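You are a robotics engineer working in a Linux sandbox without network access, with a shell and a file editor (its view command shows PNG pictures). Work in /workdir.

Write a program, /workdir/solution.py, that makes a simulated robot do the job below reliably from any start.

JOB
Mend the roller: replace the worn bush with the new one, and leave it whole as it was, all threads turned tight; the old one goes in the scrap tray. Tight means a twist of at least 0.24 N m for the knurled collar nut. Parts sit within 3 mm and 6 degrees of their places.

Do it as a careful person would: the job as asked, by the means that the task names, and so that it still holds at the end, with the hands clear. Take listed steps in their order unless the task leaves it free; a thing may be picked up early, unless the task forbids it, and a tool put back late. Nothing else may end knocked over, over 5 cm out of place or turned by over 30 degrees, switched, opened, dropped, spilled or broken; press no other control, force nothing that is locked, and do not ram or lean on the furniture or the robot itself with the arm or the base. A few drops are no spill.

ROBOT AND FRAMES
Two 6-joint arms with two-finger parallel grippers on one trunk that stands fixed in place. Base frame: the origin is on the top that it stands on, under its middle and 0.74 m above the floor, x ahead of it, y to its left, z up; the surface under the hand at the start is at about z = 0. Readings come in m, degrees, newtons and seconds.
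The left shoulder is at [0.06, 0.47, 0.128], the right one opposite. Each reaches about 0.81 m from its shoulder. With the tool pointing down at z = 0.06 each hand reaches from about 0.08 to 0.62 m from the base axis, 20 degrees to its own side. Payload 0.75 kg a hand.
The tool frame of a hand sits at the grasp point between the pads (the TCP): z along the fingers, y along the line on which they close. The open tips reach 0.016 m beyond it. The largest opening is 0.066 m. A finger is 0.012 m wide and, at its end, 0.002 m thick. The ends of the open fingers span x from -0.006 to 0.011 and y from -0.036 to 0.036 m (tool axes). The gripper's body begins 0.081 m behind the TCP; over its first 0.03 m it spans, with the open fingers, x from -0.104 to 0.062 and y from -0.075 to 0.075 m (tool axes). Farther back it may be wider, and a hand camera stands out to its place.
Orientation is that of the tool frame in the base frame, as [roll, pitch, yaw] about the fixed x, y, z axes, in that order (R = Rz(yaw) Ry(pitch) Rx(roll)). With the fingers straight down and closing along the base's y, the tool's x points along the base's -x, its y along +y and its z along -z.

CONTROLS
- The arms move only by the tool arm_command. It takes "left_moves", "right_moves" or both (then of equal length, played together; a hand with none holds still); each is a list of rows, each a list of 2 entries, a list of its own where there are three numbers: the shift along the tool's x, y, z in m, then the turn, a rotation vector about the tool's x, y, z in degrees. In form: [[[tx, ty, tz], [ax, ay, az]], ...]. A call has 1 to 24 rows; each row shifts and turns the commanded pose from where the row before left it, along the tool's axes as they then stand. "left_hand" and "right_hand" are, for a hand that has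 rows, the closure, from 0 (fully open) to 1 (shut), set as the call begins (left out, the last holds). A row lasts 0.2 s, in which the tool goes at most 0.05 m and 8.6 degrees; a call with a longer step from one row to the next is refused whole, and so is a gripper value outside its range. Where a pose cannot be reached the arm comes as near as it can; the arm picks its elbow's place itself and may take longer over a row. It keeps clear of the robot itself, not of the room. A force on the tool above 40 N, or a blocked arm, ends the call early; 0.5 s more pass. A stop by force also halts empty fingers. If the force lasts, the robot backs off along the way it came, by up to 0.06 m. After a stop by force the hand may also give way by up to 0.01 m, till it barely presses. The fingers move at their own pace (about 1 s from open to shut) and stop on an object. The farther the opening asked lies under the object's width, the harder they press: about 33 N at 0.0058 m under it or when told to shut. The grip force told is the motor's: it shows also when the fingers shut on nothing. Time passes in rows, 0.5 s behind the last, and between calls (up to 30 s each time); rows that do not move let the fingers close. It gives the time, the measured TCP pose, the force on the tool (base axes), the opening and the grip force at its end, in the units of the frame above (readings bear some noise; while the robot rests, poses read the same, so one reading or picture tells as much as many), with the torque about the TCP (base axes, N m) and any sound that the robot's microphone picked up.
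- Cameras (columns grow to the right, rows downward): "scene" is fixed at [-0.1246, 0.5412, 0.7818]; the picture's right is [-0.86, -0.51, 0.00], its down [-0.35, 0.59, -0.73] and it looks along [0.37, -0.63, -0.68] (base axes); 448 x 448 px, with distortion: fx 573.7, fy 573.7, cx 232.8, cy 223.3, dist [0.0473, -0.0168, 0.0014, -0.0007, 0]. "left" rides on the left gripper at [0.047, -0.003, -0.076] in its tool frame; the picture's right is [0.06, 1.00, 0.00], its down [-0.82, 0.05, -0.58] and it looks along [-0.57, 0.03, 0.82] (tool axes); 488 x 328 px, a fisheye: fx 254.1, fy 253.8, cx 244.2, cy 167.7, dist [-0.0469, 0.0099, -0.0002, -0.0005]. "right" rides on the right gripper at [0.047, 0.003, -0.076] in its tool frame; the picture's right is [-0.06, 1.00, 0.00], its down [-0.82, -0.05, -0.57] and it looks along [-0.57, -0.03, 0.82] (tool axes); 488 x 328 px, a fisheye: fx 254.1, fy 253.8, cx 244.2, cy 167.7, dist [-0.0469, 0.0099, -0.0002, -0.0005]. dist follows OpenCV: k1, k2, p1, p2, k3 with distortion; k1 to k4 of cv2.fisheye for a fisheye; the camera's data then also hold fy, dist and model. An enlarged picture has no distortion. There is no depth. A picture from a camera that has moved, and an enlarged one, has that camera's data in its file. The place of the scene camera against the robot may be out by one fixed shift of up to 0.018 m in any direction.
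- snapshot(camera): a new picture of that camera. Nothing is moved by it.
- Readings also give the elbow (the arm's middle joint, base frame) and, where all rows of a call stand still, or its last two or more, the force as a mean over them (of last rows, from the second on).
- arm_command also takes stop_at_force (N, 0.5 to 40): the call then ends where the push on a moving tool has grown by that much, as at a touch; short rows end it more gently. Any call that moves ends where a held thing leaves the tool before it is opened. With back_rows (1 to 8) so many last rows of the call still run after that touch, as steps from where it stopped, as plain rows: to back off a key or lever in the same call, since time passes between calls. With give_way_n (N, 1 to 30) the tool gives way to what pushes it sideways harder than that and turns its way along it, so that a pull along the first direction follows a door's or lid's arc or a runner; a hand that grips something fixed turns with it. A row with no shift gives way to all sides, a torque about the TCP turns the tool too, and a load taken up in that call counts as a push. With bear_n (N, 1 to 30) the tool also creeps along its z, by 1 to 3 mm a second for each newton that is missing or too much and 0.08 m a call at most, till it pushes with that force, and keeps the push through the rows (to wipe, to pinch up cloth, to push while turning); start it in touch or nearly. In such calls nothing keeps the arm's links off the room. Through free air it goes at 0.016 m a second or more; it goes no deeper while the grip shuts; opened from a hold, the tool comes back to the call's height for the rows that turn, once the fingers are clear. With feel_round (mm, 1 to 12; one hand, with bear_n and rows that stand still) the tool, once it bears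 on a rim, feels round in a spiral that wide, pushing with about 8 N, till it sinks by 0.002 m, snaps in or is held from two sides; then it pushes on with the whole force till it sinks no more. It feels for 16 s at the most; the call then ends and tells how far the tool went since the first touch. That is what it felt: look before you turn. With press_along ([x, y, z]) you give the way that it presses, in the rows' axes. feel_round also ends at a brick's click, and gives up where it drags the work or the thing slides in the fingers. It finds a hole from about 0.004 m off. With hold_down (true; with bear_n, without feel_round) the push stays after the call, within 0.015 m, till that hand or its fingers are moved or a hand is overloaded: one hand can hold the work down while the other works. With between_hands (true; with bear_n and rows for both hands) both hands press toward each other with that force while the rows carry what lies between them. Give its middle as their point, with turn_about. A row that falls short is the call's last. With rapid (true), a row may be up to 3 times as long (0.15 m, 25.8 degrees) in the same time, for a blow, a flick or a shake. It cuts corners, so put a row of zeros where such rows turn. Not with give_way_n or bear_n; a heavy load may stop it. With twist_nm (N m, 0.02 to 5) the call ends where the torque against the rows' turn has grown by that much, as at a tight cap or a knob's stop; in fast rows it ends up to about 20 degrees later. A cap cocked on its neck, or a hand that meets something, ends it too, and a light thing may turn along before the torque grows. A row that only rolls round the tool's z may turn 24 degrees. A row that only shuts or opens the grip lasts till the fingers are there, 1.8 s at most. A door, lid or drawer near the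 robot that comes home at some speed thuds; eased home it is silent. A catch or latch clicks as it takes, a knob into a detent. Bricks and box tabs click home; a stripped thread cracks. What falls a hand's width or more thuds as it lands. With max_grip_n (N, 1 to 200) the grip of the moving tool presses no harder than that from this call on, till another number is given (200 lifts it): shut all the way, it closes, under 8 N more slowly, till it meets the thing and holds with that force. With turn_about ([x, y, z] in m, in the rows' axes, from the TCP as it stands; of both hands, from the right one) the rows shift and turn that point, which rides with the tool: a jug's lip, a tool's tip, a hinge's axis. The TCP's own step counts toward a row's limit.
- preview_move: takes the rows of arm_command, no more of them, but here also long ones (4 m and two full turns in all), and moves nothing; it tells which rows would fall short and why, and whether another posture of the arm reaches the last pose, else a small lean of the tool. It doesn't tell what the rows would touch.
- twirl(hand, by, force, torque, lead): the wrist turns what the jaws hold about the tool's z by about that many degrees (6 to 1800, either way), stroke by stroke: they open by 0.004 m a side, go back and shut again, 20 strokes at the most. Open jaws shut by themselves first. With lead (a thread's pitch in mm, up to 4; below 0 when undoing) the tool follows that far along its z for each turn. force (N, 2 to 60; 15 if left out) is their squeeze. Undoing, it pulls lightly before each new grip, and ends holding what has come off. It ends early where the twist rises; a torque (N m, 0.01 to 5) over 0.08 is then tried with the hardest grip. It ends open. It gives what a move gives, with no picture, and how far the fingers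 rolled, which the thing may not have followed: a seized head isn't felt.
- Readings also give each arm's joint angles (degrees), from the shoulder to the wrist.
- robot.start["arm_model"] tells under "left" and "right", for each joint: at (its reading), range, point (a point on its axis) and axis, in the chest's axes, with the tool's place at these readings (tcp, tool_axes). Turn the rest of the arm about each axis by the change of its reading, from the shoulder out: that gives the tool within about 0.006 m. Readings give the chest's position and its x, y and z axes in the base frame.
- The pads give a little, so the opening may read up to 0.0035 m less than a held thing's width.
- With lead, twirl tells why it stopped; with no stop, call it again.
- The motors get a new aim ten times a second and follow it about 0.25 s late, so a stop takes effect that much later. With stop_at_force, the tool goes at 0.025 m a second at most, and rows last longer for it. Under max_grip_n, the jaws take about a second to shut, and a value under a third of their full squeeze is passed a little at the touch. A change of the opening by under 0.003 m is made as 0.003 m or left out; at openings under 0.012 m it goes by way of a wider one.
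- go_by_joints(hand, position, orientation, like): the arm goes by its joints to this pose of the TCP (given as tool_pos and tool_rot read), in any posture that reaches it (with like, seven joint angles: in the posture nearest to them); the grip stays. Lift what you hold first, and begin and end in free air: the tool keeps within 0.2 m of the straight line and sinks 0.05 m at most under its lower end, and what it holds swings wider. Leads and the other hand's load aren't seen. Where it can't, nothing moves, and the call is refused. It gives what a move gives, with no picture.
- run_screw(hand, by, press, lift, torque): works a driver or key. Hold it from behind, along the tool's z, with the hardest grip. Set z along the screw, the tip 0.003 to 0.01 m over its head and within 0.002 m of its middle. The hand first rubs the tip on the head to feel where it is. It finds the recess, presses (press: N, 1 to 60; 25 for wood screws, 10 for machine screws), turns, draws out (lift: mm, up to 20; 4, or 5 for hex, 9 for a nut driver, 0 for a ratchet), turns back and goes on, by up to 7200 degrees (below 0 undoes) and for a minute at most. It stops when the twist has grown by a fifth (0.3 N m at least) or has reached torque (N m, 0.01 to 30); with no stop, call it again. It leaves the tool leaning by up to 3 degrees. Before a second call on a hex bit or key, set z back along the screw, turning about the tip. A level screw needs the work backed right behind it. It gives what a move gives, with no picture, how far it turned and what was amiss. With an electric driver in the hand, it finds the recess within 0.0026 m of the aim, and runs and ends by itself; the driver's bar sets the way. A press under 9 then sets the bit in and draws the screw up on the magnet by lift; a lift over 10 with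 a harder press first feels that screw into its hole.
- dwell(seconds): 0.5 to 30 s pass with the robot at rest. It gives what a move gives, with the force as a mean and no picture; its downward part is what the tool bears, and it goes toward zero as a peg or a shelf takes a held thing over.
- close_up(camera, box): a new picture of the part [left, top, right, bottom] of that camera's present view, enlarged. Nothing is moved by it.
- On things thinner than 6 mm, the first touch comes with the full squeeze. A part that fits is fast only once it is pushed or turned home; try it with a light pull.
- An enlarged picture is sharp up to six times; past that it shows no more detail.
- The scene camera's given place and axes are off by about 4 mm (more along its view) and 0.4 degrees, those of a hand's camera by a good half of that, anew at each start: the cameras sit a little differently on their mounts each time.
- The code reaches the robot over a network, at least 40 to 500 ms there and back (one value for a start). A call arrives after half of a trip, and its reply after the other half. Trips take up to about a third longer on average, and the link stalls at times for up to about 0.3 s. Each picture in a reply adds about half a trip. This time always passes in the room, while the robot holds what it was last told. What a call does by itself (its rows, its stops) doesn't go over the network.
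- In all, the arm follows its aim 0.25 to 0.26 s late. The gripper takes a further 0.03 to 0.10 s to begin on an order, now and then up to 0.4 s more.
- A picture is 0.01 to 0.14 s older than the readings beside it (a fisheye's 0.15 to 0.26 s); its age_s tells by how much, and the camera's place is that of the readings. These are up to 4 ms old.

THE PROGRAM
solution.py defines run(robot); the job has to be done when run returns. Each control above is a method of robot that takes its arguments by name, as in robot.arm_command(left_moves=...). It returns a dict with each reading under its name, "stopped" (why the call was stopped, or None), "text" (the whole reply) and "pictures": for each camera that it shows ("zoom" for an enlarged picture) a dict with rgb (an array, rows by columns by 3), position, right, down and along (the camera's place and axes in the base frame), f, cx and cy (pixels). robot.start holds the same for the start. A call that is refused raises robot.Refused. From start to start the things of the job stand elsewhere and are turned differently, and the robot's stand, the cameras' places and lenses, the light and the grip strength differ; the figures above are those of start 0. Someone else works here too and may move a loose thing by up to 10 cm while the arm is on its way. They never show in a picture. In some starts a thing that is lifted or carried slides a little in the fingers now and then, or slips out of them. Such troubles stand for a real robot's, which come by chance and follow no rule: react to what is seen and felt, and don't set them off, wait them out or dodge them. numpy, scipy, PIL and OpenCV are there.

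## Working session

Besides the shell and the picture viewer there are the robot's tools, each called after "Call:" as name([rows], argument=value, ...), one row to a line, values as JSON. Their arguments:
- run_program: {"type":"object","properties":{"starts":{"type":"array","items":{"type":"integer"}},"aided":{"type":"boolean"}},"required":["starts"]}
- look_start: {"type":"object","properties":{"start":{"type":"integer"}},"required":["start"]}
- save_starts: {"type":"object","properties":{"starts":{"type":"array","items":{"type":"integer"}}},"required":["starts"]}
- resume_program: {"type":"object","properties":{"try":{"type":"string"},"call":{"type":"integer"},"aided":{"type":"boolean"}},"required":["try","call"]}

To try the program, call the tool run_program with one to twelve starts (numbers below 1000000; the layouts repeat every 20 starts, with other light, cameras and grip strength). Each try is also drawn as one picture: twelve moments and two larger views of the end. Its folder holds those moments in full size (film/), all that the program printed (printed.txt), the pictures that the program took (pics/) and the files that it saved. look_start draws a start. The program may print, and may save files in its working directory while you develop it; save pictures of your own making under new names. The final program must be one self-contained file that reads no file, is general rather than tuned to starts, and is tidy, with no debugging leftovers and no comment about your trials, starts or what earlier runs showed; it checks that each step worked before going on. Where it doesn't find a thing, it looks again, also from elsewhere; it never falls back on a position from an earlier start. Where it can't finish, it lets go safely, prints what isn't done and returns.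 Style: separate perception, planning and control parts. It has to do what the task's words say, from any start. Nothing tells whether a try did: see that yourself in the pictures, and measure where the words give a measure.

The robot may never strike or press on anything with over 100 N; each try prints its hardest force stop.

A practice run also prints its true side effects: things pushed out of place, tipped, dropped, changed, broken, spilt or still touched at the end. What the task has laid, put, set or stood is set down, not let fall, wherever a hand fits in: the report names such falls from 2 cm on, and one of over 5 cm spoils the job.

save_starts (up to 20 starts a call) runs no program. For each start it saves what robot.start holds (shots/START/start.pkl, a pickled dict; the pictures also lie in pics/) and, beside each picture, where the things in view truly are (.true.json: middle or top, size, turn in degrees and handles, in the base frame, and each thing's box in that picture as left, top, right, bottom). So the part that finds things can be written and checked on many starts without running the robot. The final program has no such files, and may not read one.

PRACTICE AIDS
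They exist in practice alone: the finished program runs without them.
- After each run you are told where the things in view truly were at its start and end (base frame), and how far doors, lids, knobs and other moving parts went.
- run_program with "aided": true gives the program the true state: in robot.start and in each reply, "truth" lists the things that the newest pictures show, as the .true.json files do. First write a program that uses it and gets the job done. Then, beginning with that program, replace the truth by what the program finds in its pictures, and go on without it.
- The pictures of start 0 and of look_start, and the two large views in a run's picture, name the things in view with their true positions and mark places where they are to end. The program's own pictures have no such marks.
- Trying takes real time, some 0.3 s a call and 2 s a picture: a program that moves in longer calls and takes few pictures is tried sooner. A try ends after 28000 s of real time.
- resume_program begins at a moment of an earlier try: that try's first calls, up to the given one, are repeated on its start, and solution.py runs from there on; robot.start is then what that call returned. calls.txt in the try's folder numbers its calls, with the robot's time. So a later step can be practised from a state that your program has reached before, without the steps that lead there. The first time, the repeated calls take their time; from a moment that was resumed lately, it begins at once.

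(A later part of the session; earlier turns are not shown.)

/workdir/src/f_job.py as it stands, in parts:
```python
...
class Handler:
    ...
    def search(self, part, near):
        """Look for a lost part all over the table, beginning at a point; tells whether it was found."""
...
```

```bash
cd /workdir; sed -n 331,620p src/f_job.py; cat dev/mkr.sh dev/mkc.sh dev/exp_right.py dev/chaos.py
```

```text
        for extra in (0.0, 0.005, 0.01):
            arm.go(raised(start, PIN_TOP + 0.012 + extra - (start @ arm.held)[2, 3]), pace=0.006, free=False)
            self.look(arm)
            if (arm.pose @ arm.held)[2, 3] > PIN_TOP + 0.005:
                return
        self.bench.stack[part] = arm.pose @ arm.held
        raise Trouble(f"the {part.name} does not come off")

    def take_off(self, part):
        yaw = self.pin_heading(part)
        self.reach_round(part, yaw)
        self.look(self.left)
        self.grip_on_pin(part, yaw)
        self.lift_off(part)

    def comes_up(self):
        """Whether the gripped part follows a light pull."""
        arm = self.left
        start = arm.pose
        for rise, least in ((0.004, 0.0008), (0.007, 0.003)):
            arm.go(raised(start, rise), pace=0.004, free=False)
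            if arm.pose[2, 3] - start[2, 3] < least:
                arm.go(start, free=False)
                return False
        return True

    def unscrew(self):
        arm = self.left
        first, last = self.bench.stroke(arm.chain)
        self.reach_round(NUT, first)
        for _ in range(int(12 * 2 * np.pi / (last - first))):
            height = self.look_on_pin(NUT) + PITCH * (last - first) / (2 * np.pi)
            self.grip_on_pin(NUT, first)
            arm.roll(last - first)
            if height > THREAD_TOP - 0.0005 and self.comes_up():
                return self.lift_off(NUT)
            self.let_go(arm)
            arm.roll(first - last)
        raise Trouble("the nut does not come off")

    def enter(self, at, mouth, depth):
        """Line the held part up over a close fit and lower it that far in; at(height) is the hand's pose for it.

        A part that has stopped on the rim is felt in, and so is the sleeve, which has hardly any lead-in.
        """
        arm = self.left
        is_in = lambda: arm.pose[2, 3] < at(mouth - depth)[2, 3] + 0.0035
        for attempt in range(5):
            if is_in():
                return
            arm.go(at(mouth + 0.006), pace=0.006, free=False)
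            self.look(arm)
            arm.settle(at(mouth + 0.003), 0.0007)
            if attempt or arm.part is SLEEVE:
                arm.feel_in()
            else:
                arm.go(at(mouth - depth), pace=0.002, free=False)
            note("entered", arm, at(mouth - depth))
        if not is_in():
            raise Trouble(f"the {arm.part.name} does not go on the pin")

    def slide_on(self, part, yaw, rest):
        """Lower the held part down the pin till it stands, which should be with its foot at the height rest."""
        arm = self.left
        at = lambda height: threading(part, arm.held, self.bench.on_pin(height), yaw)
        self.travel(arm, at(PIN_TOP + 0.02))
        self.look(arm)
        arm.settle(at(PIN_TOP + 0.008), 0.0015)
        for mouth in part.mouths:
            self.enter(at, mouth, min(0.007, mouth - rest))
        self.stand(arm, lambda: at(rest), 0.006)
        note("seat", arm, at(rest))
        if arm.pose[2, 3] > at(rest)[2, 3] + 0.008:
            raise Trouble(f"the {part.name} sticks on the pin")

    def press_home(self):
        """Push the held cap down till it snaps on."""
        arm = self.left
        start = arm.pose
        for depth in np.arange(1, 3.6, 0.5) * arm.give:
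            if "snap" in arm.sounds or arm.force[2] > 30:
                break
            arm.go(raised(start, -depth), pace=0.002, free=False)
        note("cap", arm)
        if "snap" not in arm.sounds and self.comes_up():
            raise Trouble("the cap does not snap on")

    def put_on(self, part):
        """Put the held part on the pin, and see that it sits as it should."""
        arm = self.left
        arm.sounds = ""
        if part is NUT:
            self.slide_on(NUT, self.bench.stroke(arm.chain)[1], THREAD_TOP)
        else:
            self.slide_on(part, self.pin_heading(part), part.seat)
        if part is CAP:
            self.press_home()
        self.bench.stack[part] = felt = part.turned_up(arm.pose @ arm.held, UP)
        self.let_go(arm)
        self.withdraw(arm, 0.15 - arm.pose[2, 3])
        if min(self.look_on_pin(part), felt[2, 3]) < part.seat + 0.003 and part is not NUT:
            self.home.add(part)

    def tighten(self, friction):
        """Turn the gripped nut on in small steps; gives the greatest twist that it took."""
        arm, most = self.left, 0.0
        for _ in range(20):
            arm.roll(-2.5 * DEG, 1.25 * DEG)
            most = max(most, arm.twist - friction)
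            note("twist", arm)
            if most > AIMED_TWIST or abs(arm.chain.roll(arm.pose)) > MOST_ROLL + 5 * DEG:
                break
        return most

    def screw_on(self):
        """Run the nut down its thread, stroke by stroke, and turn it tight."""
        arm = self.left
        last, first = self.bench.stroke(arm.chain)
        stroke, drag, firm, jams = first - last - 15 * DEG, [], 0, 0
        self.reach_round(NUT, first)
        for _ in range(int(14 * 2 * np.pi / stroke)):
            height, start = self.look_on_pin(NUT), arm.q[5]
            self.grip_on_pin(NUT, first)
            arm.go(raised(arm.pose, -0.002), free=False)
            ending = height - PITCH * stroke / (2 * np.pi) < NUT.seat + 0.002
            if not firm and arm.roll(-stroke, (6 if ending else 15) * DEG, twist_nm=0.15):
                drag.append(arm.twist)
                note("twist", arm)
            elif ending:
                twist = self.tighten(np.median(drag) if len(drag) > 2 else 0.06)
                firm = firm + 1 if twist > ASKED_TWIST + 0.03 else 0
                if twist > AIMED_TWIST or firm > 2:
                    self.home.add(NUT)
            else:
                jams += 1
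            self.let_go(arm)
            if NUT in self.home or jams > 2:
                break
            arm.roll((start - arm.q[5]) * arm.chain.roll_sense)
        self.withdraw(arm, 0.15 - arm.pose[2, 3])
        if NUT not in self.home:
            self.unscrew()
        elif self.look_on_pin(NUT) > NUT.seat + 0.004:
            self.home.remove(NUT)
            raise Trouble("the nut is tight above its seat")

    # The tray

    def scrap(self, arm):
        """Set the held bush down in the tray, unless the tray turns out to be somewhere else."""
        bench = self.bench
        middle = lambda: bench.on_ground(bench.tray[:3, 3])
        at = lambda yaw: setting(WORN_BUSH, arm.held, middle(), yaw)
        best_yaw = lambda: heading(bench.best_heading(arm.chain, at, opening_for(WORN_BUSH), [])[0])
        expected = middle()
        if not self.spot_tray([self.look_at(arm, expected, best_yaw(), 0.17, aside=0.07)]):
            self.find_tray(expected)
        elif distance(middle(), expected) < 0.035:
            yaw = best_yaw()
            self.travel(arm, upright(raised(at(yaw), HOVER)))
            self.lower_onto(arm, middle(), yaw, 0.015)
            self.laid_in_tray = True

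    # The order of work

    def deliver(self, arm):
        """Take the held part to where it is wanted next."""
        part, bench = arm.part, self.bench
        if part is WORN_BUSH and self.arm_for(bench.tray[:3, 3], arm) is arm:
            self.scrap(arm)
        elif part is WORN_BUSH or arm is self.right:
            self.set_down(arm, self.right if arm is self.left else self.left, self.handover)
        elif WORN_BUSH in bench.stack:
            self.set_down(arm, arm, bench.on_pin(0) + [-0.1, 0.06, 0], [self.handover])
        elif abs(righting(part, arm.held)) > 18 * DEG:
            self.set_down(arm, arm, arm.pose[:3, 3])
        else:
            self.put_on(part)

    def find(self, part):
        """Look for a part that is not where it was, on the pin and all over the table."""
        bench, near = self.bench, self.lost[part]
        comes_next = part in (AS_FOUND[len(bench.stack) % 5], MENDED[len(bench.stack) % 5])
        on_pin = comes_next and distance(near, bench.on_pin(0)) < 0.2
        if on_pin and self.see_on_pin(self.look_at(self.left, bench.on_pin(0), 0.0, 0.16), part):
            if part not in (NUT, CAP) and bench.stack[part][2, 3] < part.seat + 0.004:
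                self.home.add(part)
        else:
            found = self.search(part, near)
            self.examined.clear()
            if not found:
                raise Trouble(f"the {part.name} is nowhere in sight")
        del self.lost[part]

    def advance(self):
        """Do the next step; tells whether there was one."""
        if self.handover is None:
            self.survey()
            self.handover = self.bench.free_spots(WORN_BUSH, [arm.chain for arm in self.arms], self.bench.on_pin(0))[0]
        bench, self.sought = self.bench, None
        holder = next((arm for arm in self.arms if arm.part is not None), None)
        top = next(reversed(bench.stack), None)
        worn = bench.places.get(WORN_BUSH)
        if holder is not None:
            self.deliver(holder)
        elif self.lost:
            self.find(next(iter(self.lost)))
        elif WORN_BUSH in bench.stack:
            self.unscrew() if top is NUT else self.take_off(top)
        elif not (self.laid_in_tray and bench.in_tray(WORN_BUSH.middle(worn))):
            self.pick_up(self.arm_for(worn[:3, 3], self.arm_for(bench.tray[:3, 3], self.right)), WORN_BUSH)
        elif top is not None and top not in self.home:
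            self.screw_on() if top is NUT else self.take_off(top)
        elif top is not CAP:
            part = MENDED[len(bench.stack)]
            self.pick_up(self.arm_for(bench.places[part][:3, 3], self.left), part)
        else:
            return False
        return True

    def recover(self, trouble):
        """Strike a dropped part off the books, and get the hands clear."""
        bench = self.bench
        if isinstance(trouble, Slip):
            note("slip", self, trouble)
            bench.stack.pop(trouble.part, None)
            self.lost[trouble.part] = trouble.near
        elif bench is not None and self.sought in bench.places:
            self.lost[self.sought] = self.sought.middle(bench.places.pop(self.sought))
            self.laid_in_tray |= self.sought is WORN_BUSH and bool(bench.in_tray(self.lost[WORN_BUSH]))
        for arm in self.arms:
            if arm.part is None or arm.part in bench.stack:
                self.let_go(arm)
            self.withdraw(arm, max(0.16 - arm.pose[2, 3], 0))
            if arm.part is None and not isinstance(trouble, Slip):
                self.rest(arm)

    def undone(self):
        """What is left of the job."""
        if self.bench is None:
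            return ["everything"]
        worn = self.bench.places.get(WORN_BUSH)
        scrapped = worn is not None and self.bench.in_tray(WORN_BUSH.middle(worn))
        return ["scrapping the worn bush"] * (not scrapped) + [f"fitting the {part.name}" for part in MENDED if part not in self.home]

    def mend(self):
        trouble, troubles = None, Counter()
        for _ in range(MOST_STEPS):
            try:
                if trouble is not None:
                    self.recover(trouble)
                    trouble = None
                if not self.advance():
                    return
            except Trouble as error:
                print(f"Trouble: {error}.")
                note("TROUBLE", error)
                trouble = error
                troubles[str(error)] += 1
                if troubles[str(error)] >= MOST_REPEATS:
                    raise

    def finish(self):
        """Leave the hands empty and clear of everything."""
        for arm in self.arms:
            for _ in range(5):
                if arm.part is not None and arm.part not in self.bench.stack:
                    self.set_down(arm, arm, arm.pose[:3, 3])
            if arm.part is None or arm.part in self.bench.stack:
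                self.let_go(arm)
            if arm.pose[2, 3] < 0.15:
                self.withdraw(arm, 0.16 - arm.pose[2, 3])
            self.rest(arm)


def run(robot):
    job = Job(robot)
    for step in (job.mend, job.finish):
        try:
            step()
        except Trouble as trouble:
            print(f"Stopped: {trouble}.")
    left = job.undone()
    print("Not done: " + ", ".join(left) + "." if left else "The roller is mended and the worn bush is in the scrap tray.")
#!/bin/sh
# dev/mkr.sh seed n "python list"
cd /workdir && cat src/[a-f]_*.py dev/note.py dev/exp_right.py > solution.py
echo "EXP_SEED=$1;EXP_N=$2;EXP=[p.name for k in '$3'.split() for p in MENDED if p.name.endswith(k)]" >> solution.py; python3 -c "import solution"
#!/bin/sh
# dev/mkc.sh seed n "names"
cd /workdir && cat src/[a-f]_*.py dev/note.py dev/chaos.py > solution.py
echo "CHAOS_TILT=${4:-0};CHAOS_SEED=$1;CHAOS_N=$2;CHAOS_PARTS=[n for n in CHAOS_SPAN if any(k in n for k in '$3'.split())]" >> solution.py; python3 -c "import solution"

import zlib
class Done(BaseException): pass
_advance=Job.advance
STATE=dict(n=0,t=0,rng=None)
def _tr(self,part):
    for cam in('left','scene','right'):
        r=self.robot.snapshot(camera=cam);t=[(x['centre'],x.get('tilt')) for x in r.get('truth',[]) if x['name'].endswith(part.name)][:1]
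        if t: return t
def advance(self):
    if self.handover is None:
        self.survey();self.handover = self.bench.free_spots(WORN_BUSH, [arm.chain for arm in self.arms], self.bench.on_pin(0))[0]
        STATE['rng']=np.random.default_rng(zlib.crc32(np.asarray(self.robot.start['pictures']['scene']['rgb']).tobytes())+EXP_SEED)
    bench,rng=self.bench,STATE['rng'];self.sought=None
    if not EXP: raise Done()
    part={p.name:p for p in MENDED}[EXP[0]]
    holder = next((arm for arm in self.arms if arm.part is not None), None)
    if self.lost and holder is None or part in bench.stack or holder is not None and holder.part is not part: return _advance(self)
    if holder is None: self.pick_up(self.arm_for(bench.places[part][:3,3],self.left),part)
    elif holder is self.right: self.deliver(holder)
    elif abs(righting(part,holder.held))>18*DEG:
        STATE['t']+=1
        if STATE['t']>6: print('EXP stuck',part.name);raise Done()
        self.set_down(holder,holder,holder.pose[:3,3])
    else:
        arm=holder;m='EXP upright %s after %d set-downs, truth %s'%(part.name,STATE['t'],_tr(self,part));say(m);print(m);STATE['t']=0
        STATE['n']+=1
        if STATE['n']>EXP_N:
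            self.set_down(arm,arm,bench.on_pin(0)+[-0.1,0.06,0]);EXP.pop(0);STATE['n']=0;return True
        spots=bench.free_spots(part,[arm.chain],bench.on_pin(0)+[rng.uniform(-.2,.1),rng.uniform(-.2,.2),0],wanted=0.07)
        yaw=arm.chain.bearing(spots[0])+rng.choice([-1,1])*rng.uniform(60,120)*DEG
        self.travel(arm,pose(facing(yaw),spots[0]+UP*0.1))
        tilt=rng.uniform(*EXP_TILT[part.name])*DEG;k=int(abs(tilt)/(8*DEG))+1;z=0.1
        arm.send([arm.q]);arm.part=None
        arm.play_rows([[[0,0,0],[0,-tilt/k/DEG,0]]]*k+[STILL],arm.aim);arm.forget_aim()
        dz=-UP*(arm.pose[2,3]-EXP_Z)@arm.pose[:3,:3]
        arm.play_rows([[(dz/3).tolist(),[0,0,0]]]*3+[STILL]*2,arm.aim);arm.forget_aim()
        arm.play_rows([STILL]*6,arm.aim,grip=WIDEST);arm.forget_aim()
        arm.play_rows([[(-dz/3).tolist(),[0,0,0]]]*3+[[[0,0,0],[0,tilt/k/DEG,0]]]*k+[STILL]*2,arm.aim);arm.forget_aim()
        self.lost[part]=spots[0];m='EXP drop %s tilt %d at %s truth %s'%(part.name,tilt/DEG,spots[0]*1000,_tr(self,part));say(m);print(m)
    return True
Job.advance=advance
MOST_STEPS=300
EXP_TILT={'grease nipple cap':(55,80),'collar nut':(70,95),'thrust collar':(70,95),'steel sleeve':(55,70),'new bush':(55,85)};EXP_Z=0.085

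import zlib
_Spy=Spy
class Spy(_Spy):
    def __init__(s,robot):
        super().__init__(robot)
        s.rng=np.random.default_rng(zlib.crc32(np.asarray(robot.start['pictures']['scene']['rgb']).tobytes())+CHAOS_SEED)
        names=[p for p in CHAOS_PARTS]
        s.plan={str(n):int(s.rng.integers(0,CHAOS_SPAN[str(n)])) for n in s.rng.choice(names,CHAOS_N,replace=False)}
        print('chaos',s.plan)
    def arm_command(s,**kw):
        call=_Spy.__getattr__(s,'arm_command')
        for arm in JOB[0].arms if JOB else []:
            key=arm.side+'_moves'
            if key in kw and arm.part is not None and arm.part.name in s.plan and arm.part not in JOB[0].bench.stack:
                rows=kw[key];far=np.linalg.norm([r[0][:2] for r in rows],axis=1).sum()
                if far>0.04:
                    s.plan[arm.part.name]-=1
                    if s.plan[arm.part.name]<0:
                        del s.plan[arm.part.name]
                        k=int(s.rng.integers(2,max(len(rows)-3,3)))
                        call(**{**kw,key:rows[:k]})
                        if CHAOS_TILT:
                            up=max(0,0.13-call(**{key:[STILL]})[arm.side+'_tool_pos'][2])
                            call(**{key:[[[0,0,-up/3],[0,0,0]]]*3+[[[0,0,0],[0,-8,0]]]*int(s.rng.integers(7,10))+[STILL]});rows=[]
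                        call(**{key:rows[k:k+2] or [STILL]*2,arm.side+'_hand':max(0,1-(arm.opening+.010)/WIDEST)})
                        r=call(**{key:[STILL]*5,arm.side+'_hand':1.0})
                        r['stopped']='the held thing left the tool (chaos)'
                        return r
        return call(**kw)
JOB=[]
_init=Job.__init__
def _i(self,robot): _init(self,robot);JOB.append(self)
Job.__init__=_i
CHAOS_SPAN={'grease nipple cap':5,'collar nut':5,'thrust collar':5,'steel sleeve':3,'worn bush':4,'new bush':2}
```

```bash
cd /workdir; cat dev/note.py; cat dev/sum.py; cat dev/n.sh; ls runs | tail -40; grep -h "STOP\|stopped" runs/02[5-9]*/notes.txt runs/03*/notes.txt | cut -c1-150 | sed 's/[0-9.]\+/#/g' | sort | uniq -c | sort -rn | head -20
```

```text
import pickle,traceback,time as _time
np.set_printoptions(suppress=True,precision=1,linewidth=200)
LOG=[];LINES=[]
def say(*a): LINES.append(' '.join(str(x) for x in a))
def _truth(arm,name):
    t=[x for x in arm.reply.get('truth',[]) if name.split()[-1] in x['name'].split() and (name.split()[-1]!='bush' or x['name']==name) and (name!='thrust collar' or x['name']==name)]
    return [(x['centre'],x['tilt']) for x in t[:1]]
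def note(kind,*a):
    if kind=='look':
        job,arm,view,camera,fit=a;cal=arm.calibration;g=gap(camera@inv(cal.eye()),view.camera@inv(cal.eye()))
        say('  look',len(LOG),arm.side,'t',arm.reply['time'],'fix',g[:3]*1000,round(fit.share,2),fit.count,'at',(inv(job.bench.roller)@arm.pose)[:3,3]*1000,round(wrap(heading(arm.pose))/DEG))
        LOG.append(dict(pic=job.robot.last_picture,camera=view.camera,eye=cal.eye(),tool=view.camera@inv(cal.eye()),opening=arm.opening,roller=job.bench.roller,part=arm.part and arm.part.name,held=arm.held,side=arm.side,truth=job.robot.last_truth,places={p.name:T for p,T in job.bench.places.items()},stack=[p.name for p in job.bench.stack],tray=job.bench.tray,leaflet=job.bench.leaflet,mast=job.bench.mast))
    elif kind=='held': arm=a[0];say('  held',arm.part.name,arm.held[:3,3]*1000,arm.held[:2,2]/DEG,round(a[1],2),arm.opening)
    elif kind in('leaflet','tray','bush'): say(kind,None if a[0] is None else (a[0][:3,3]*1000,round(np.degrees(np.arctan2(a[0][1,0],a[0][0,0])))),round(a[1],2))
    elif kind in('spot','search','height'): say('  '+kind,a[0].name,None if a[1] is None else (a[1][:3,3]*1000,a[1][:3,2]) if a[1][2,2]<.99 else a[1][:3,3]*1000,round(a[2],2))
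    elif kind=='guess': say('  guess',a[0].name,a[1]*1000,round(a[2],2))
    elif kind=='examined':
        T=a[1];say('  examined',a[0].name,a[0].middle(T)*1000,'tilt %.0f dir %.0f'%(np.degrees(np.arccos(np.clip(T[2,2],-1,1))),np.degrees(np.arctan2(T[1,2],T[0,2]))),round(a[2],2),'truth',[(x['centre'],x.get('tilt'),x.get('yaw')) for x in LOG[-1]['truth'] or [] if x['name'].endswith(a[0].name)][:1])
    elif kind in('mouth','entered','seat'): g=gap(a[1],a[0].pose);say('  '+kind,g[:3]*1000,g[3:]/DEG,a[0].force)
    elif kind=='roll': arm=a[0];say('  roll',round((arm.q[5]-a[1])/DEG,1),arm.reply[arm.side+'_torque'],arm.force,round(arm.pose[2,3]*1000,1),arm.reply['stopped'])
    elif kind=='slip':
        job,tr=a;part=tr.part;r2=job.robot.snapshot(camera='scene');r=job.robot.snapshot(camera='left')
        f=lambda r:[(x['centre'],x.get('tilt')) for x in r.get('truth',[]) if x['name'].endswith(part.name)][:1]
        m='SLIP %s near %s truth %s'%(part.name,tr.near*1000,f(r) or f(r2));say(m);print(m)
    elif kind=='push': say('  push depth %.1f lag %.1f moved %.1f F %.1f give %.1f'%(a[0]*1e3,a[1]*1e3,a[2]*1e3,a[3],a[4]*1e3))
    elif kind=='twist': say('  twist',round(a[0].q[5]/DEG,1),a[0].twist,round(a[0].force[2]))
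    elif kind=='bare':
        view,spot,part=a;radius=part.radius+.012;sh=grid((-radius,radius),(-radius,radius),0.003);px=view.project(spot+sh[np.linalg.norm(sh,axis=1)<radius])
        say('  bare',spot*1000,'seen %.2f other %.2f'%(view.shows(px).mean(),np.mean(view.shows(px)&~is_wood(view.sample(px,view.tints)))))
    elif kind=='cap': say('  cap',a[0].force,a[0].sounds)
    elif kind=='touch': say('  touch',round(a[0]*1000,1))
    elif kind=='roller': say('roller',round(a[0],2),round(a[1].share,2),a[1].count)
    else: say(kind,*a)
class Spy:
    def __init__(s,robot): s.r=robot;s.start=robot.start;s.Refused=robot.Refused;s.n=0;s.last_truth=None
    def __getattr__(s,name):
        def call(**kw):
            r=getattr(s.r,name)(**kw);s.n+=1
            if name=='snapshot':
                s.last_picture=r['pictures'][kw['camera']];s.last_truth=r.get('truth')
                if kw['camera']=='scene': SCENES.append(s.last_picture)
            extra=[l for l in r['text'].split('\n') if not l.startswith(('left','right','chest','time','stops so far')) and l.strip()] if name!='snapshot' else []
            if extra: say('  !',s.n,name,extra)
            return r
        return call
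SCENES=[]
def _wrap(name):
    f=getattr(Job,name)
    def g(self,*a,**k):
        say(name,*[getattr(x,'name',getattr(x,'side',x*1000 if isinstance(x,np.ndarray) and x.ndim==1 else '')) for x in a],'call',self.robot.n);return f(self,*a,**k)
    setattr(Job,name,g)
for _n in ('set_down','pick_up','take_off','unscrew','put_on','screw_on','scrap','find','recover'):
    if hasattr(Job,_n): _wrap(_n)
_run=run
def run(robot):
    t=_time.process_time()
    try: _run(Spy(robot))
    except BaseException as e:
        say(traceback.format_exc());print('FAILED',repr(e)[:300])
    t0=[(x['name'],x['centre'][:2],x['yaw']) for x in robot.start.get('truth',[]) if 'centre' in x and x['name'] in('roller leaflet','scrap tray')];say('truth',t0)
    pickle.dump((LOG,SCENES),open('log.pkl','wb'));open('notes.txt','w').write('\n'.join(LINES)+'\n')
    print('cpu',round(_time.process_time()-t),'pics',len(LOG))
import sys,re,glob,os
for d in sorted(glob.glob('/workdir/runs/%s_start*'%sys.argv[1]),key=lambda d:int(d.split('start')[-1])):
    if not os.path.exists(d+'/notes.txt'): continue
    L=open(d+'/notes.txt').read().split('\n')
    tw=[float(l.split()[2]) for l in L if l.startswith('  twist')]
    F=[float(l.split()[8]) for l in L if l.startswith('  push')]
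    sc=[float(l.split()[-1]) for l in L if l.startswith(('  spot','  height'))]
    se=[(l.split()[1],l.split()[-1]) for l in L if l.startswith('  search')]
    ent=sum(l.startswith('  entered') for l in L)
    bare=[l.split()[-1] for l in L if l.startswith('  bare') and float(l.split()[-1])>0.03]
    lf=[l for l in L if l.startswith('leaflet')];tr=[l for l in L if l.startswith('truth')]
    cap=[l.split(']')[1].strip() for l in L if l.startswith('  cap')]
    print(os.path.basename(d),'tw',tw[-4:],'Fmax',max(F or [0]),'minscore',sorted(sc)[:2],'entered',ent,cap,'bare',bare,'search',se[:8])
    if len(sys.argv)>2 and lf: print('    ',lf[0][8:],re.findall(r"'roller leaflet', (.*?)\)",tr[0])[:1])
    for l in L:
        if l.startswith('  !') and not re.search(r"heard: (pop|snap)'\]|torque grew",l): print('     ',l[:130])
#!/bin/sh
# dev/n.sh run from to : notes without looks
grep -v "^  look\|^  File\|^    " /workdir/runs/$1/notes.txt | sed -n "/$2/,/${3:-NEVER}/p" | cut -c1-${W:-150}
021_start15
021_start16
021_start17
021_start18
021_start19
022_start16
023_start19
024_start1
024_start11
024_start16
025_start0
025_start2
025_start3
025_start4
025_start5
025_start6
026_start10
026_start3
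026_start5
026_start7
027_start12
027_start13
027_start5
027_start8
027_start9
028_start11
028_start3
028_start5
029_start11
029_start3
029_start5
030_start104
030_start107
030_start110
030_start113
030_start115
030_start9
031_start105
031_start108
031_start112
     66   ! # arm_command ['stopped in row # (left hand): the force on the tool passed its limit at # N (the readings are from after the stop); the command
     13   ! # arm_command ['stopped in row # (left hand): the torque grew by the amount asked; the commanded pose is now the measured one']
     11   ! # arm_command ['the left tool went since the first touch: [-#, #, -#]', 'stopped in row # (left hand): it sank and bears again, o
     10 TROUBLE the left arm was stopped: stopped in row # (left hand): the force on the tool passed its limit at # N (the readings are from after the stop);
      6   ! # arm_command ['the left tool went since the first touch: [#, #, -#]', 'stopped in row # (left hand): it sank and bears again, or
      2   ! # arm_command ['stopped in row # (left hand): the held thing left the tool; the commanded pose is now the measured one']
      1 EXP feel (-#, #) before [-# -#  #] after [  #   # -#] IN [-# -#  #] swing -# ['the left tool went since the first touch: [#
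      1 EXP feel (-#, #) before [-# -#   #] after [  #  -# -#] IN [-#  # -#] swing # ['the left tool went since the first touch: [#,
      1 EXP feel (-#, #) before [-#  #  #] after [  #  -#  -#] IN [ #  #  -#] swing # ['the left tool went since the first touch: [#
      1 EXP feel (#, -#) before [-# -#  # ] after [ -#  -# -#] IN [ #  # -#] swing # ['the left tool went since the first touch: [#, #
      1 EXP feel (#, -#) before [ # -#  #] after [  #   # -#] IN [-#  # -#] swing # ['the left tool went since the first touch: [-#
      1 EXP feel (#, -#) before [ # -#  #] after [  #   # -#] IN [-#  #  #] swing # ['the left tool went since the first touch: [#
      1 EXP feel (#, #) before [-# -#  #] after [  #  -# -#] IN [ # -#  #] swing # ['the left tool went since the first touch: [-#, 
      1 EXP feel (#, #) before [-#  #  #] after [  #  -# -#] IN [-#  # -#] swing # ['the left tool went since the first touch: [#, #
      1 EXP feel (#, #) before [-#  #  #] after [  #   # -#] IN [-#  # -# ] swing # ['the left tool went since the first touch: [-#
      1 EXP feel (#, #) before [-#   #  #] after [ -#    #  -#] IN [-# -# -#] swing # ['the left tool went since the first touch: [-#
      1 EXP feel (#, #) before [# # #] after [ -#   # -#] IN [ # -#  #] swing # ['the left tool went since the first touch: [-#, #
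      1 EXP feel (#, #) before [# # #] after [ -#    # -#] IN [ # -# -#] swing -# ['the left tool went since the first touch: [-#, 
      1 EXP feel (#, #) before [# # #] after [  #   # -#] IN [ # -# -# ] swing # ['the left tool went since the first touch: [-#, #
      1 EXP feel (#, #) before [# #  #] after [ -#   # -#] IN [ # -#  # ] swing # ['the left tool went since the first touch: [-#, #
```

```bash
cd /workdir; cat > dev/stats.py <<'E'
import sys,glob,re,collections,numpy as np
S=collections.defaultdict(list)
for pat in sys.argv[1:]:
  for f in glob.glob('/workdir/runs/%s*_start*/notes.txt'%pat):
    for l in open(f):
        m=re.match(r'  (held|spot|height) ([a-z ]+?) ([\[\(].*)',l)
        if not m: continue
        k,n,r=m.groups();w=r.split()
        if k=='held':
            t=[float(x) for x in re.findall(r'\[(.*?)\]',r)[1].split()];S[k,n,'tilted' if np.hypot(*t)>25 else 'up'].append(float(w[-2]))
        else: S[k,n,'tilted' if r[0]=='(' else 'up'].append(float(w[-1]))
for k in sorted(S): print(k,len(S[k]),np.round(np.percentile(S[k],[0,2,10,25,50,90]),2))
E
python3 dev/stats.py 025 026 027 028 029 030 031; grep -c "passed its limit" runs/02[5-9]*/notes.txt runs/03*/notes.txt | grep -v ":0"
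```

```text
('height', 'collar nut', 'up') 529 [0.26 0.45 0.5  0.61 0.64 0.73]
('height', 'grease nipple cap', 'up') 22 [0.15 0.15 0.16 0.18 0.78 0.83]
('height', 'new bush', 'up') 24 [0.14 0.15 0.16 0.18 0.62 0.65]
('height', 'steel sleeve', 'up') 24 [0.23 0.23 0.23 0.26 0.6  0.68]
('height', 'thrust collar', 'up') 16 [0.37 0.4  0.53 0.61 0.63 0.66]
('height', 'worn bush', 'up') 3 [0.14 0.14 0.14 0.15 0.16 0.18]
('held', 'collar nut', 'tilted') 6 [0.29 0.3  0.34 0.44 0.56 0.63]
('held', 'collar nut', 'up') 121 [0.38 0.44 0.49 0.53 0.58 0.67]
('held', 'grease nipple cap', 'tilted') 42 [0.32 0.36 0.48 0.59 0.67 0.77]
('held', 'grease nipple cap', 'up') 112 [0.49 0.49 0.55 0.56 0.58 0.62]
('held', 'new bush', 'tilted') 72 [0.61 0.63 0.66 0.68 0.74 0.8 ]
('held', 'new bush', 'up') 38 [0.71 0.72 0.73 0.73 0.76 0.8 ]
('held', 'steel sleeve', 'tilted') 2 [0.83 0.83 0.84 0.85 0.86 0.89]
('held', 'steel sleeve', 'up') 191 [0.7  0.71 0.73 0.75 0.77 0.83]
('held', 'thrust collar', 'up') 124 [0.65 0.69 0.72 0.75 0.78 0.86]
('held', 'worn bush', 'up') 154 [0.67 0.69 0.73 0.75 0.78 0.8 ]
('spot', 'collar nut', 'tilted') 76 [0.16 0.24 0.26 0.27 0.3  0.33]
('spot', 'collar nut', 'up') 43 [0.55 0.58 0.65 0.67 0.68 0.74]
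('spot', 'grease nipple cap', 'tilted') 14 [0.05 0.14 0.39 0.44 0.56 0.78]
('spot', 'grease nipple cap', 'up') 46 [0.81 0.82 0.82 0.83 0.86 0.9 ]
('spot', 'new bush', 'tilted') 73 [0.43 0.53 0.75 0.75 0.76 0.77]
('spot', 'new bush', 'up') 31 [0.04 0.11 0.74 0.76 0.77 0.8 ]
('spot', 'steel sleeve', 'tilted') 2 [0.62 0.62 0.64 0.66 0.7  0.77]
('spot', 'steel sleeve', 'up') 31 [0.68 0.69 0.7  0.73 0.77 0.81]
('spot', 'thrust collar', 'up') 41 [0.78 0.82 0.85 0.88 0.89 0.91]
('spot', 'worn bush', 'tilted') 7 [0.01 0.03 0.13 0.22 0.31 0.45]
('spot', 'worn bush', 'up') 59 [0.05 0.17 0.74 0.78 0.8  0.83]
runs/025_start4/notes.txt:20
runs/031_start112/notes.txt:56
```

```bash
cd /workdir; grep -v "^  look\|^  push" runs/031_start112/notes.txt | grep -n "" | sed -n '/EXP drop/,$p' | cut -c1-170 | awk '!/passed its limit/' | head -90
```

```text
9:EXP drop grease nipple cap tilt 67 at [ 70. 170.   0.] truth [([0.122, 0.2, 0.009], 90)]
10:find grease nipple cap call 33
11:  height grease nipple cap [244.6 100.2 110.5] 0.16
12:  guess grease nipple cap [115. 205.   8.] 0.46
13:  examined grease nipple cap [127. 201.   7.] tilt 77 dir -72 0.52 truth [([0.122, 0.2, 0.009], 90, 110.0)]
14:pick_up left grease nipple cap call 42
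15:  spot grease nipple cap (array([119.9, 220.9,   5.2]), array([ 0.3, -0.9,  0.2])) 0.05
16:  search grease nipple cap None 0.0
17:find grease nipple cap call 44
18:  height grease nipple cap [244.6 100.2 111. ] 0.18
19:  guess grease nipple cap [ 75. 155.   8.] 1.26
20:  examined grease nipple cap [ 78. 154.   6.] tilt 90 dir 18 0.65 truth [([0.073, 0.154, 0.009], 90, 109.0)]
21:pick_up left grease nipple cap call 53
22:  spot grease nipple cap (array([ 69.7, 152.3,   6. ]), array([0.9, 0.3, 0. ])) 0.67
23:set_down left left [ 85.2 156.7  69. ] call 62
24:  held grease nipple cap [16.5  0.5  5.7] [-57.3  -0.1] 0.72 0.0166
25:  bare [ 10. 150.   0.] seen 1.00 other 0.00
26:  held grease nipple cap [16.3  0.5  6.1] [-57.3  -0. ] 0.68 0.0166
27:  touch 0.6
28:  spot grease nipple cap (array([  1.8, 151.6,   8.9]), array([ 1. , -0.2,  0. ])) 0.64
29:pick_up left grease nipple cap call 73
30:  spot grease nipple cap (array([  2.5, 151.6,   8.9]), array([ 1. , -0.1,  0. ])) 0.72
31:set_down left left [ 17.1 148.2  77. ] call 82
32:  held grease nipple cap [ 0.3  0.4 14.7] [40.2  0. ] 0.57 0.0168
33:  bare [ 20. 150.   0.] seen 1.00 other 0.00
34:  held grease nipple cap [-1.5  0.4 24.9] [30.2  0. ] 0.78 0.0168
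35:  touch -3.3
36:  spot grease nipple cap [ 20.3 149.8  -0. ] 0.83
37:pick_up left grease nipple cap call 99
38:  spot grease nipple cap [ 20.4 149.8  -0.1] 0.83
39:EXP upright grease nipple cap after 2 set-downs, truth [([0.017, 0.15, 0.062], 0)]
40:EXP drop grease nipple cap tilt 64 at [ 70. 170.   0.] truth [([0.097, 0.164, 0.01], 134)]
41:find grease nipple cap call 115
42:  height grease nipple cap [237.4 105.8 114.6] 0.16
43:  guess grease nipple cap [100. 165.   8.] 1.26
44:  examined grease nipple cap [100. 166.  11.] tilt 0 dir 0 0.55 truth [([0.097, 0.164, 0.01], 134, 102.0)]
45:pick_up left grease nipple cap call 124
46:  spot grease nipple cap (array([ 95.9, 162.6,  18.9]), array([-0., -0., -1.])) 0.6
47:set_down left left [ 91.9 164.3  77.1] call 136
48:  held grease nipple cap [-2.   1.  15.3] [35.2  0.2] 0.55 0.017
49:  bare [ 40. 210.   0.] seen 1.00 other 0.00
50:  held grease nipple cap [-2.   1.  15.3] [35.2  0.2] 0.58 0.017
51:  touch -9.7
52:  spot grease nipple cap (array([ 39.5, 212. ,   9. ]), array([-0.5,  0.9,  0. ])) 0.41
53:pick_up left grease nipple cap call 156
54:  spot grease nipple cap (array([ 39.5, 212.1,   8.9]), array([-0.4,  0.9,  0. ])) 0.38
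55:set_down left left [ 33.  227.4  74.4] call 168
56:  held grease nipple cap [-3.1  0.1 18.7] [40.6 -0.5] 0.32 0.0168
57:  bare [ 30. 230.   0.] seen 1.00 other 0.00
58:  held grease nipple cap [ 2.8 -1.  13. ] [32.4 -0.5] 0.37 0.0168
59:  touch 7.9
60:  spot grease nipple cap (array([ 32.9, 230.2,  16. ]), array([ 0., -0., -1.])) 0.45
61:pick_up left grease nipple cap call 181
62:  spot grease nipple cap (array([ 30.2, 229.1,  16. ]), array([ 0., -0., -1.])) 0.48
63:set_down left left [ 26.  229.1  72.8] call 190
64:  held grease nipple cap [ 2.7  0.3 -0.8] [49.7  0.3] 0.66 0.0154
65:  bare [ 30. 230.   0.] seen 1.00 other 0.00
66:  held grease nipple cap [ 2.5  0.1 -0.6] [49.7  0.3] 0.69 0.0154
78:  held grease nipple cap [ 2.8  0.2 -1.3] [49.6  0.3] 0.67 0.0154
79:TROUBLE the grease nipple cap finds nothing to stand on
80:recover  call 209
81:set_down left left [ 39.  233.8 157.4] call 213
82:  held grease nipple cap [ 2.9  0.2 -1.3] [49.7  0.4] 0.6 0.0151
83:  bare [ 40. 230.   0.] seen 1.00 other 0.00
84:  held grease nipple cap [ 3.6 -0.3 -2.5] [49.7  0.4] 0.69 0.0151
96:  held grease nipple cap [ 3.7 -0.3 -2.8] [49.7  0.4] 0.64 0.0151
97:TROUBLE the grease nipple cap finds nothing to stand on
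98:recover  call 232
99:set_down left left [ 47.8 237.9 157.6] call 236
100:  held grease nipple cap [ 3.3 -0.4 -2.2] [49.6  0.4] 0.59 0.0151
101:  bare [ 50. 240.   0.] seen 1.00 other 0.00
102:  held grease nipple cap [ 3.8 -0.3 -2.8] [49.7  0.5] 0.69 0.0151
114:  held grease nipple cap [ 3.3 -0.  -2.1] [49.6  0.5] 0.65 0.0151
115:TROUBLE the grease nipple cap finds nothing to stand on
116:recover  call 255
117:set_down left left [ 58.9 244.2 158.1] call 259
118:  held grease nipple cap [ 3.3 -0.  -2.1] [49.7  0.5] 0.59 0.0151
119:  bare [ 50. 240.   0.] seen 1.00 other 0.00
120:  held grease nipple cap [ 3.5 -0.1 -2.3] [49.7  0.4] 0.68 0.0151
132:  held grease nipple cap [ 2.2 -0.3  4.2] [47.5  0.4] 0.62 0.0151
133:TROUBLE the grease nipple cap finds nothing to stand on
134:set_down left left [ 59.  243.2  15.6] call 278
135:  held grease nipple cap [ 3.1 -0.3 -1.6] [49.7  0.4] 0.57 0.0151
136:  bare [ 50. 240.   0.] seen 1.00 other 0.00
137:  held grease nipple cap [ 3.6 -0.4 -2.2] [49.7  0.4] 0.71 0.0151
150:  held grease nipple cap [ 3.6 -0.4 -2.5] [49.7  0.4] 0.68 0.0151
151:truth [('scrap tray', [0.286, -0.137], 15.0), ('roller leaflet', [0.522, 0.224], -90.0)]
```

```bash
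cd /workdir; grep -H "examined" runs/02[5-9]*/notes.txt runs/03*/notes.txt | python3 -c "
import sys,re,numpy as np
for l in sys.stdin:
    f=l.split(':')[0][5:-10]
    m=re.search(r'examined ([a-z ]+) \[(.*?)\] tilt (\S+) dir (\S+) (\S+) truth (.*)',l)
    if not m: continue
    n,p,t,d,s,tr=m.groups();p=np.array(p.split(),float);tr=eval(tr)
    e=np.linalg.norm(p-np.array(tr[0][0])*1000) if tr else 999
    print(f,n.split()[-1],p,'tilt',t,'score',s,'err %.0f'%e,'truetilt',tr[0][1] if tr else None)
" | awk '{print}' | cut -c1-120 | sort -k2,2 -s | grep -v "^02[5-7]" | head -100
```

```text
030_start110 bush [132. -50.  20.] tilt 0 score 0.76 err 8 truetilt 0
030_start110 bush [176. -83.  16.] tilt 99 score 0.45 err 8 truetilt 98
030_start110 bush [269.  -43.   15.3] tilt 98 score 0.7 err 8 truetilt 98
030_start110 bush [268.  -44.   15.3] tilt 98 score 0.7 err 7 truetilt 98
030_start115 bush [366.4  98.   51.3] tilt 103 score 0.22 err 262 truetilt 98
030_start115 bush [373.   62.4  31.3] tilt 98 score 0.19 err 237 truetilt 98
030_start115 bush [ 220.  -108.    16.3] tilt 98 score 0.63 err 9 truetilt 98
030_start9 bush [299. -66.  20.] tilt 0 score 0.75 err 11 truetilt 0
030_start9 bush [274.  107.8  33.3] tilt 98 score 0.14 err 257 truetilt 98
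030_start9 bush [ 97.  -66.   14.3] tilt 98 score 0.67 err 11 truetilt 98
030_start104 cap [-72.  287.    9.6] tilt 111 score 0.61 err 11 truetilt 90
031_start105 cap [307.  29.   7.] tilt 0 score 0.83 err 7 truetilt 0
031_start105 cap [130.  102.   12.1] tilt 19 score 0.62 err 8 truetilt 18
031_start108 cap [ 63. 232.   7.] tilt 180 score 0.79 err 23 truetilt 180
031_start108 cap [117. 218.   6.] tilt 0 score 0.83 err 23 truetilt 0
031_start112 cap [127. 201.   7.] tilt 77 score 0.52 err 5 truetilt 90
031_start112 cap [ 78. 154.   6.] tilt 90 score 0.65 err 6 truetilt 90
031_start112 cap [100. 166.  11.] tilt 0 score 0.55 err 4 truetilt 134
030_start115 nut [173. 287.   6.] tilt 5 score 0.68 err 9 truetilt 180
031_start105 nut [249.  388.   19.1] tilt 90 score 0.27 err 7 truetilt 90
031_start105 nut [-46. 657.  11.] tilt 180 score -0.11 err 404 truetilt 90
031_start105 nut [-58.   24.   17.7] tilt 51 score 0.1 err 471 truetilt 90
031_start105 nut [-105.   148.    18.1] tilt 90 score 0.25 err 424 truetilt 90
031_start105 nut [-105.   176.    13.1] tilt 90 score 0.28 err 409 truetilt 90
031_start105 nut [342.7 277.3  51.6] tilt 114 score 0.08 err 144 truetilt 90
031_start105 nut [417.4 167.1  21.9] tilt 123 score 0.32 err 272 truetilt 90
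031_start105 nut [249.  389.   18.1] tilt 90 score 0.4 err 8 truetilt 90
031_start105 nut [249.  389.   19.1] tilt 90 score 0.36 err 8 truetilt 90
031_start105 nut [249.  388.   18.1] tilt 90 score 0.34 err 7 truetilt 90
031_start105 nut [249.  389.   17.1] tilt 90 score 0.36 err 8 truetilt 90
031_start105 nut [249.  389.   17.1] tilt 90 score 0.35 err 8 truetilt 90
031_start105 nut [249.  389.   19.1] tilt 90 score 0.36 err 8 truetilt 90
031_start105 nut [249.  389.   19.1] tilt 90 score 0.34 err 8 truetilt 90
031_start105 nut [249.  389.   19.1] tilt 90 score 0.35 err 8 truetilt 90
031_start105 nut [249.  388.   19.1] tilt 90 score 0.28 err 7 truetilt 90
031_start105 nut [267.7 300.8  48.1] tilt 90 score 0.07 err 88 truetilt 90
031_start105 nut [  -3.  -264.    16.1] tilt 90 score -0.03 err 692 truetilt 90
031_start105 nut [-105.   155.    15.1] tilt 90 score 0.27 err 420 truetilt 90
031_start105 nut [342.1 278.3  52.6] tilt 112 score 0.06 err 143 truetilt 90
031_start105 nut [249.  389.   17.1] tilt 90 score 0.37 err 8 truetilt 90
031_start105 nut [249.  389.   20.2] tilt 90 score 0.36 err 8 truetilt 90
031_start105 nut [249.  389.   20.2] tilt 90 score 0.38 err 8 truetilt 90
031_start105 nut [249.  389.   19.1] tilt 90 score 0.36 err 8 truetilt 90
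031_start105 nut [249.  389.   20.2] tilt 90 score 0.37 err 8 truetilt 90
031_start105 nut [249.  389.   20.2] tilt 90 score 0.35 err 8 truetilt 90
031_start105 nut [249.  389.   19.1] tilt 90 score 0.37 err 8 truetilt 90
031_start105 nut [249.  389.   20.2] tilt 90 score 0.33 err 8 truetilt 90
031_start105 nut [271.9 302.6  48.1] tilt 90 score 0.09 err 87 truetilt 90
031_start105 nut [-48.   30.   12.7] tilt 50 score 0.17 err 460 truetilt 90
031_start105 nut [  61.  -127.    13.1] tilt 90 score -0.07 err 542 truetilt 90
031_start105 nut [-106.   148.    14.1] tilt 90 score 0.25 err 425 truetilt 90
031_start105 nut [-105.   178.    13.1] tilt 90 score 0.28 err 408 truetilt 90
031_start105 nut [343.9 277.9  48.6] tilt 112 score 0.07 err 143 truetilt 90
031_start105 nut [249.  389.   17.1] tilt 90 score 0.41 err 8 truetilt 90
031_start105 nut [249.  389.   20.2] tilt 90 score 0.35 err 8 truetilt 90
031_start105 nut [250.  389.   17.1] tilt 90 score 0.35 err 8 truetilt 90
031_start105 nut [249.  389.   20.2] tilt 90 score 0.35 err 8 truetilt 90
031_start105 nut [249.  389.   19.1] tilt 90 score 0.34 err 8 truetilt 90
031_start105 nut [268.1 301.6  49.1] tilt 90 score 0.08 err 87 truetilt 90
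031_start105 nut [-20. 126.   6.] tilt 180 score -0.16 err 371 truetilt 90
031_start105 nut [-39.   9.  11.] tilt 180 score 0.09 err 471 truetilt 90
031_start105 nut [-119.   125.    13.1] tilt 90 score 0.28 err 448 truetilt 90
031_start105 nut [-108.   126.    13.1] tilt 90 score 0.13 err 439 truetilt 90
031_start105 nut [342.2 276.7  55.6] tilt 111 score 0.09 err 145 truetilt 90
031_start105 nut [684.  333.   11.2] tilt 43 score 0.35 err 438 truetilt 90
031_start105 nut [  -6. -246.    7.] tilt 180 score -0.16 err 677 truetilt 90
031_start105 nut [  94. -155.    9.] tilt 180 score -0.16 err 558 truetilt 90
031_start105 nut [-119.   123.    15.1] tilt 90 score 0.28 err 449 truetilt 90
031_start105 nut [-107.  -161.    21.2] tilt 90 score 0.17 err 648 truetilt 90
031_start105 nut [348.6 247.2  48.5] tilt 82 score 0.42 err 170 truetilt 90
031_start105 nut [ 79.  605.   16.9] tilt 120 score 0.06 err 281 truetilt 90
031_start105 nut [249.  389.   17.1] tilt 90 score 0.4 err 8 truetilt 90
031_start105 nut [249.  389.   20.2] tilt 90 score 0.34 err 8 truetilt 90
031_start105 nut [270.2 302.6  47.1] tilt 90 score 0.09 err 86 truetilt 90
031_start105 nut [-41.  10.  11.] tilt 180 score 0.09 err 471 truetilt 90
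031_start105 nut [ 40.  -66.   18.9] tilt 124 score 0.01 err 493 truetilt 90
031_start105 nut [-106.   155.    17.1] tilt 90 score 0.28 err 421 truetilt 90
031_start105 nut [345.7 269.5  48.1] tilt 90 score 0.27 err 151 truetilt 90
031_start105 nut [418.4 212.   19.9] tilt 122 score 0.36 err 239 truetilt 90
031_start105 nut [347.9 253.3  50.1] tilt 90 score 0.32 err 165 truetilt 90
031_start105 nut [418.6 195.3  19.9] tilt 122 score 0.38 err 252 truetilt 90
031_start105 nut [350.6 254.8  47.1] tilt 90 score 0.32 err 165 truetilt 90
031_start105 nut [349.4 228.7  47.5] tilt 75 score 0.3 err 185 truetilt 90
031_start105 nut [158. 572.   9.] tilt 180 score -0.13 err 212 truetilt 90
031_start105 nut [170. 646.  10.] tilt 180 score -0.16 err 277 truetilt 90
031_start105 nut [321.7 192.4  48.9] tilt 119 score 0.28 err 204 truetilt 90
031_start105 nut [327.9 287.5  50.1] tilt 90 score 0.11 err 126 truetilt 90
031_start105 nut [-106.   159.    13.1] tilt 90 score 0.23 err 419 truetilt 90
031_start105 nut [-108.   126.    13.1] tilt 90 score 0.13 err 439 truetilt 90
031_start105 nut [418.2 169.5  18.9] tilt 122 score 0.34 err 271 truetilt 90
031_start105 nut [258. 394.   4.] tilt 180 score 0.18 err 21 truetilt 90
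031_start105 nut [206.  201.7  51.5] tilt 79 score 0.29 err 187 truetilt 90
031_start105 nut [249.  389.   16.1] tilt 90 score 0.25 err 8 truetilt 90
031_start105 nut [249.  389.   17.1] tilt 90 score 0.36 err 8 truetilt 90
031_start105 nut [249.  389.   19.1] tilt 90 score 0.34 err 8 truetilt 90
031_start105 nut [249.  389.   20.2] tilt 90 score 0.35 err 8 truetilt 90
031_start105 nut [249.  389.   20.2] tilt 90 score 0.34 err 8 truetilt 90
031_start105 nut [249.  389.   19.1] tilt 90 score 0.35 err 8 truetilt 90
031_start105 nut [249.  389.   19.1] tilt 90 score 0.37 err 8 truetilt 90
031_start105 nut [249.  389.   20.2] tilt 90 score 0.36 err 8 truetilt 90
```

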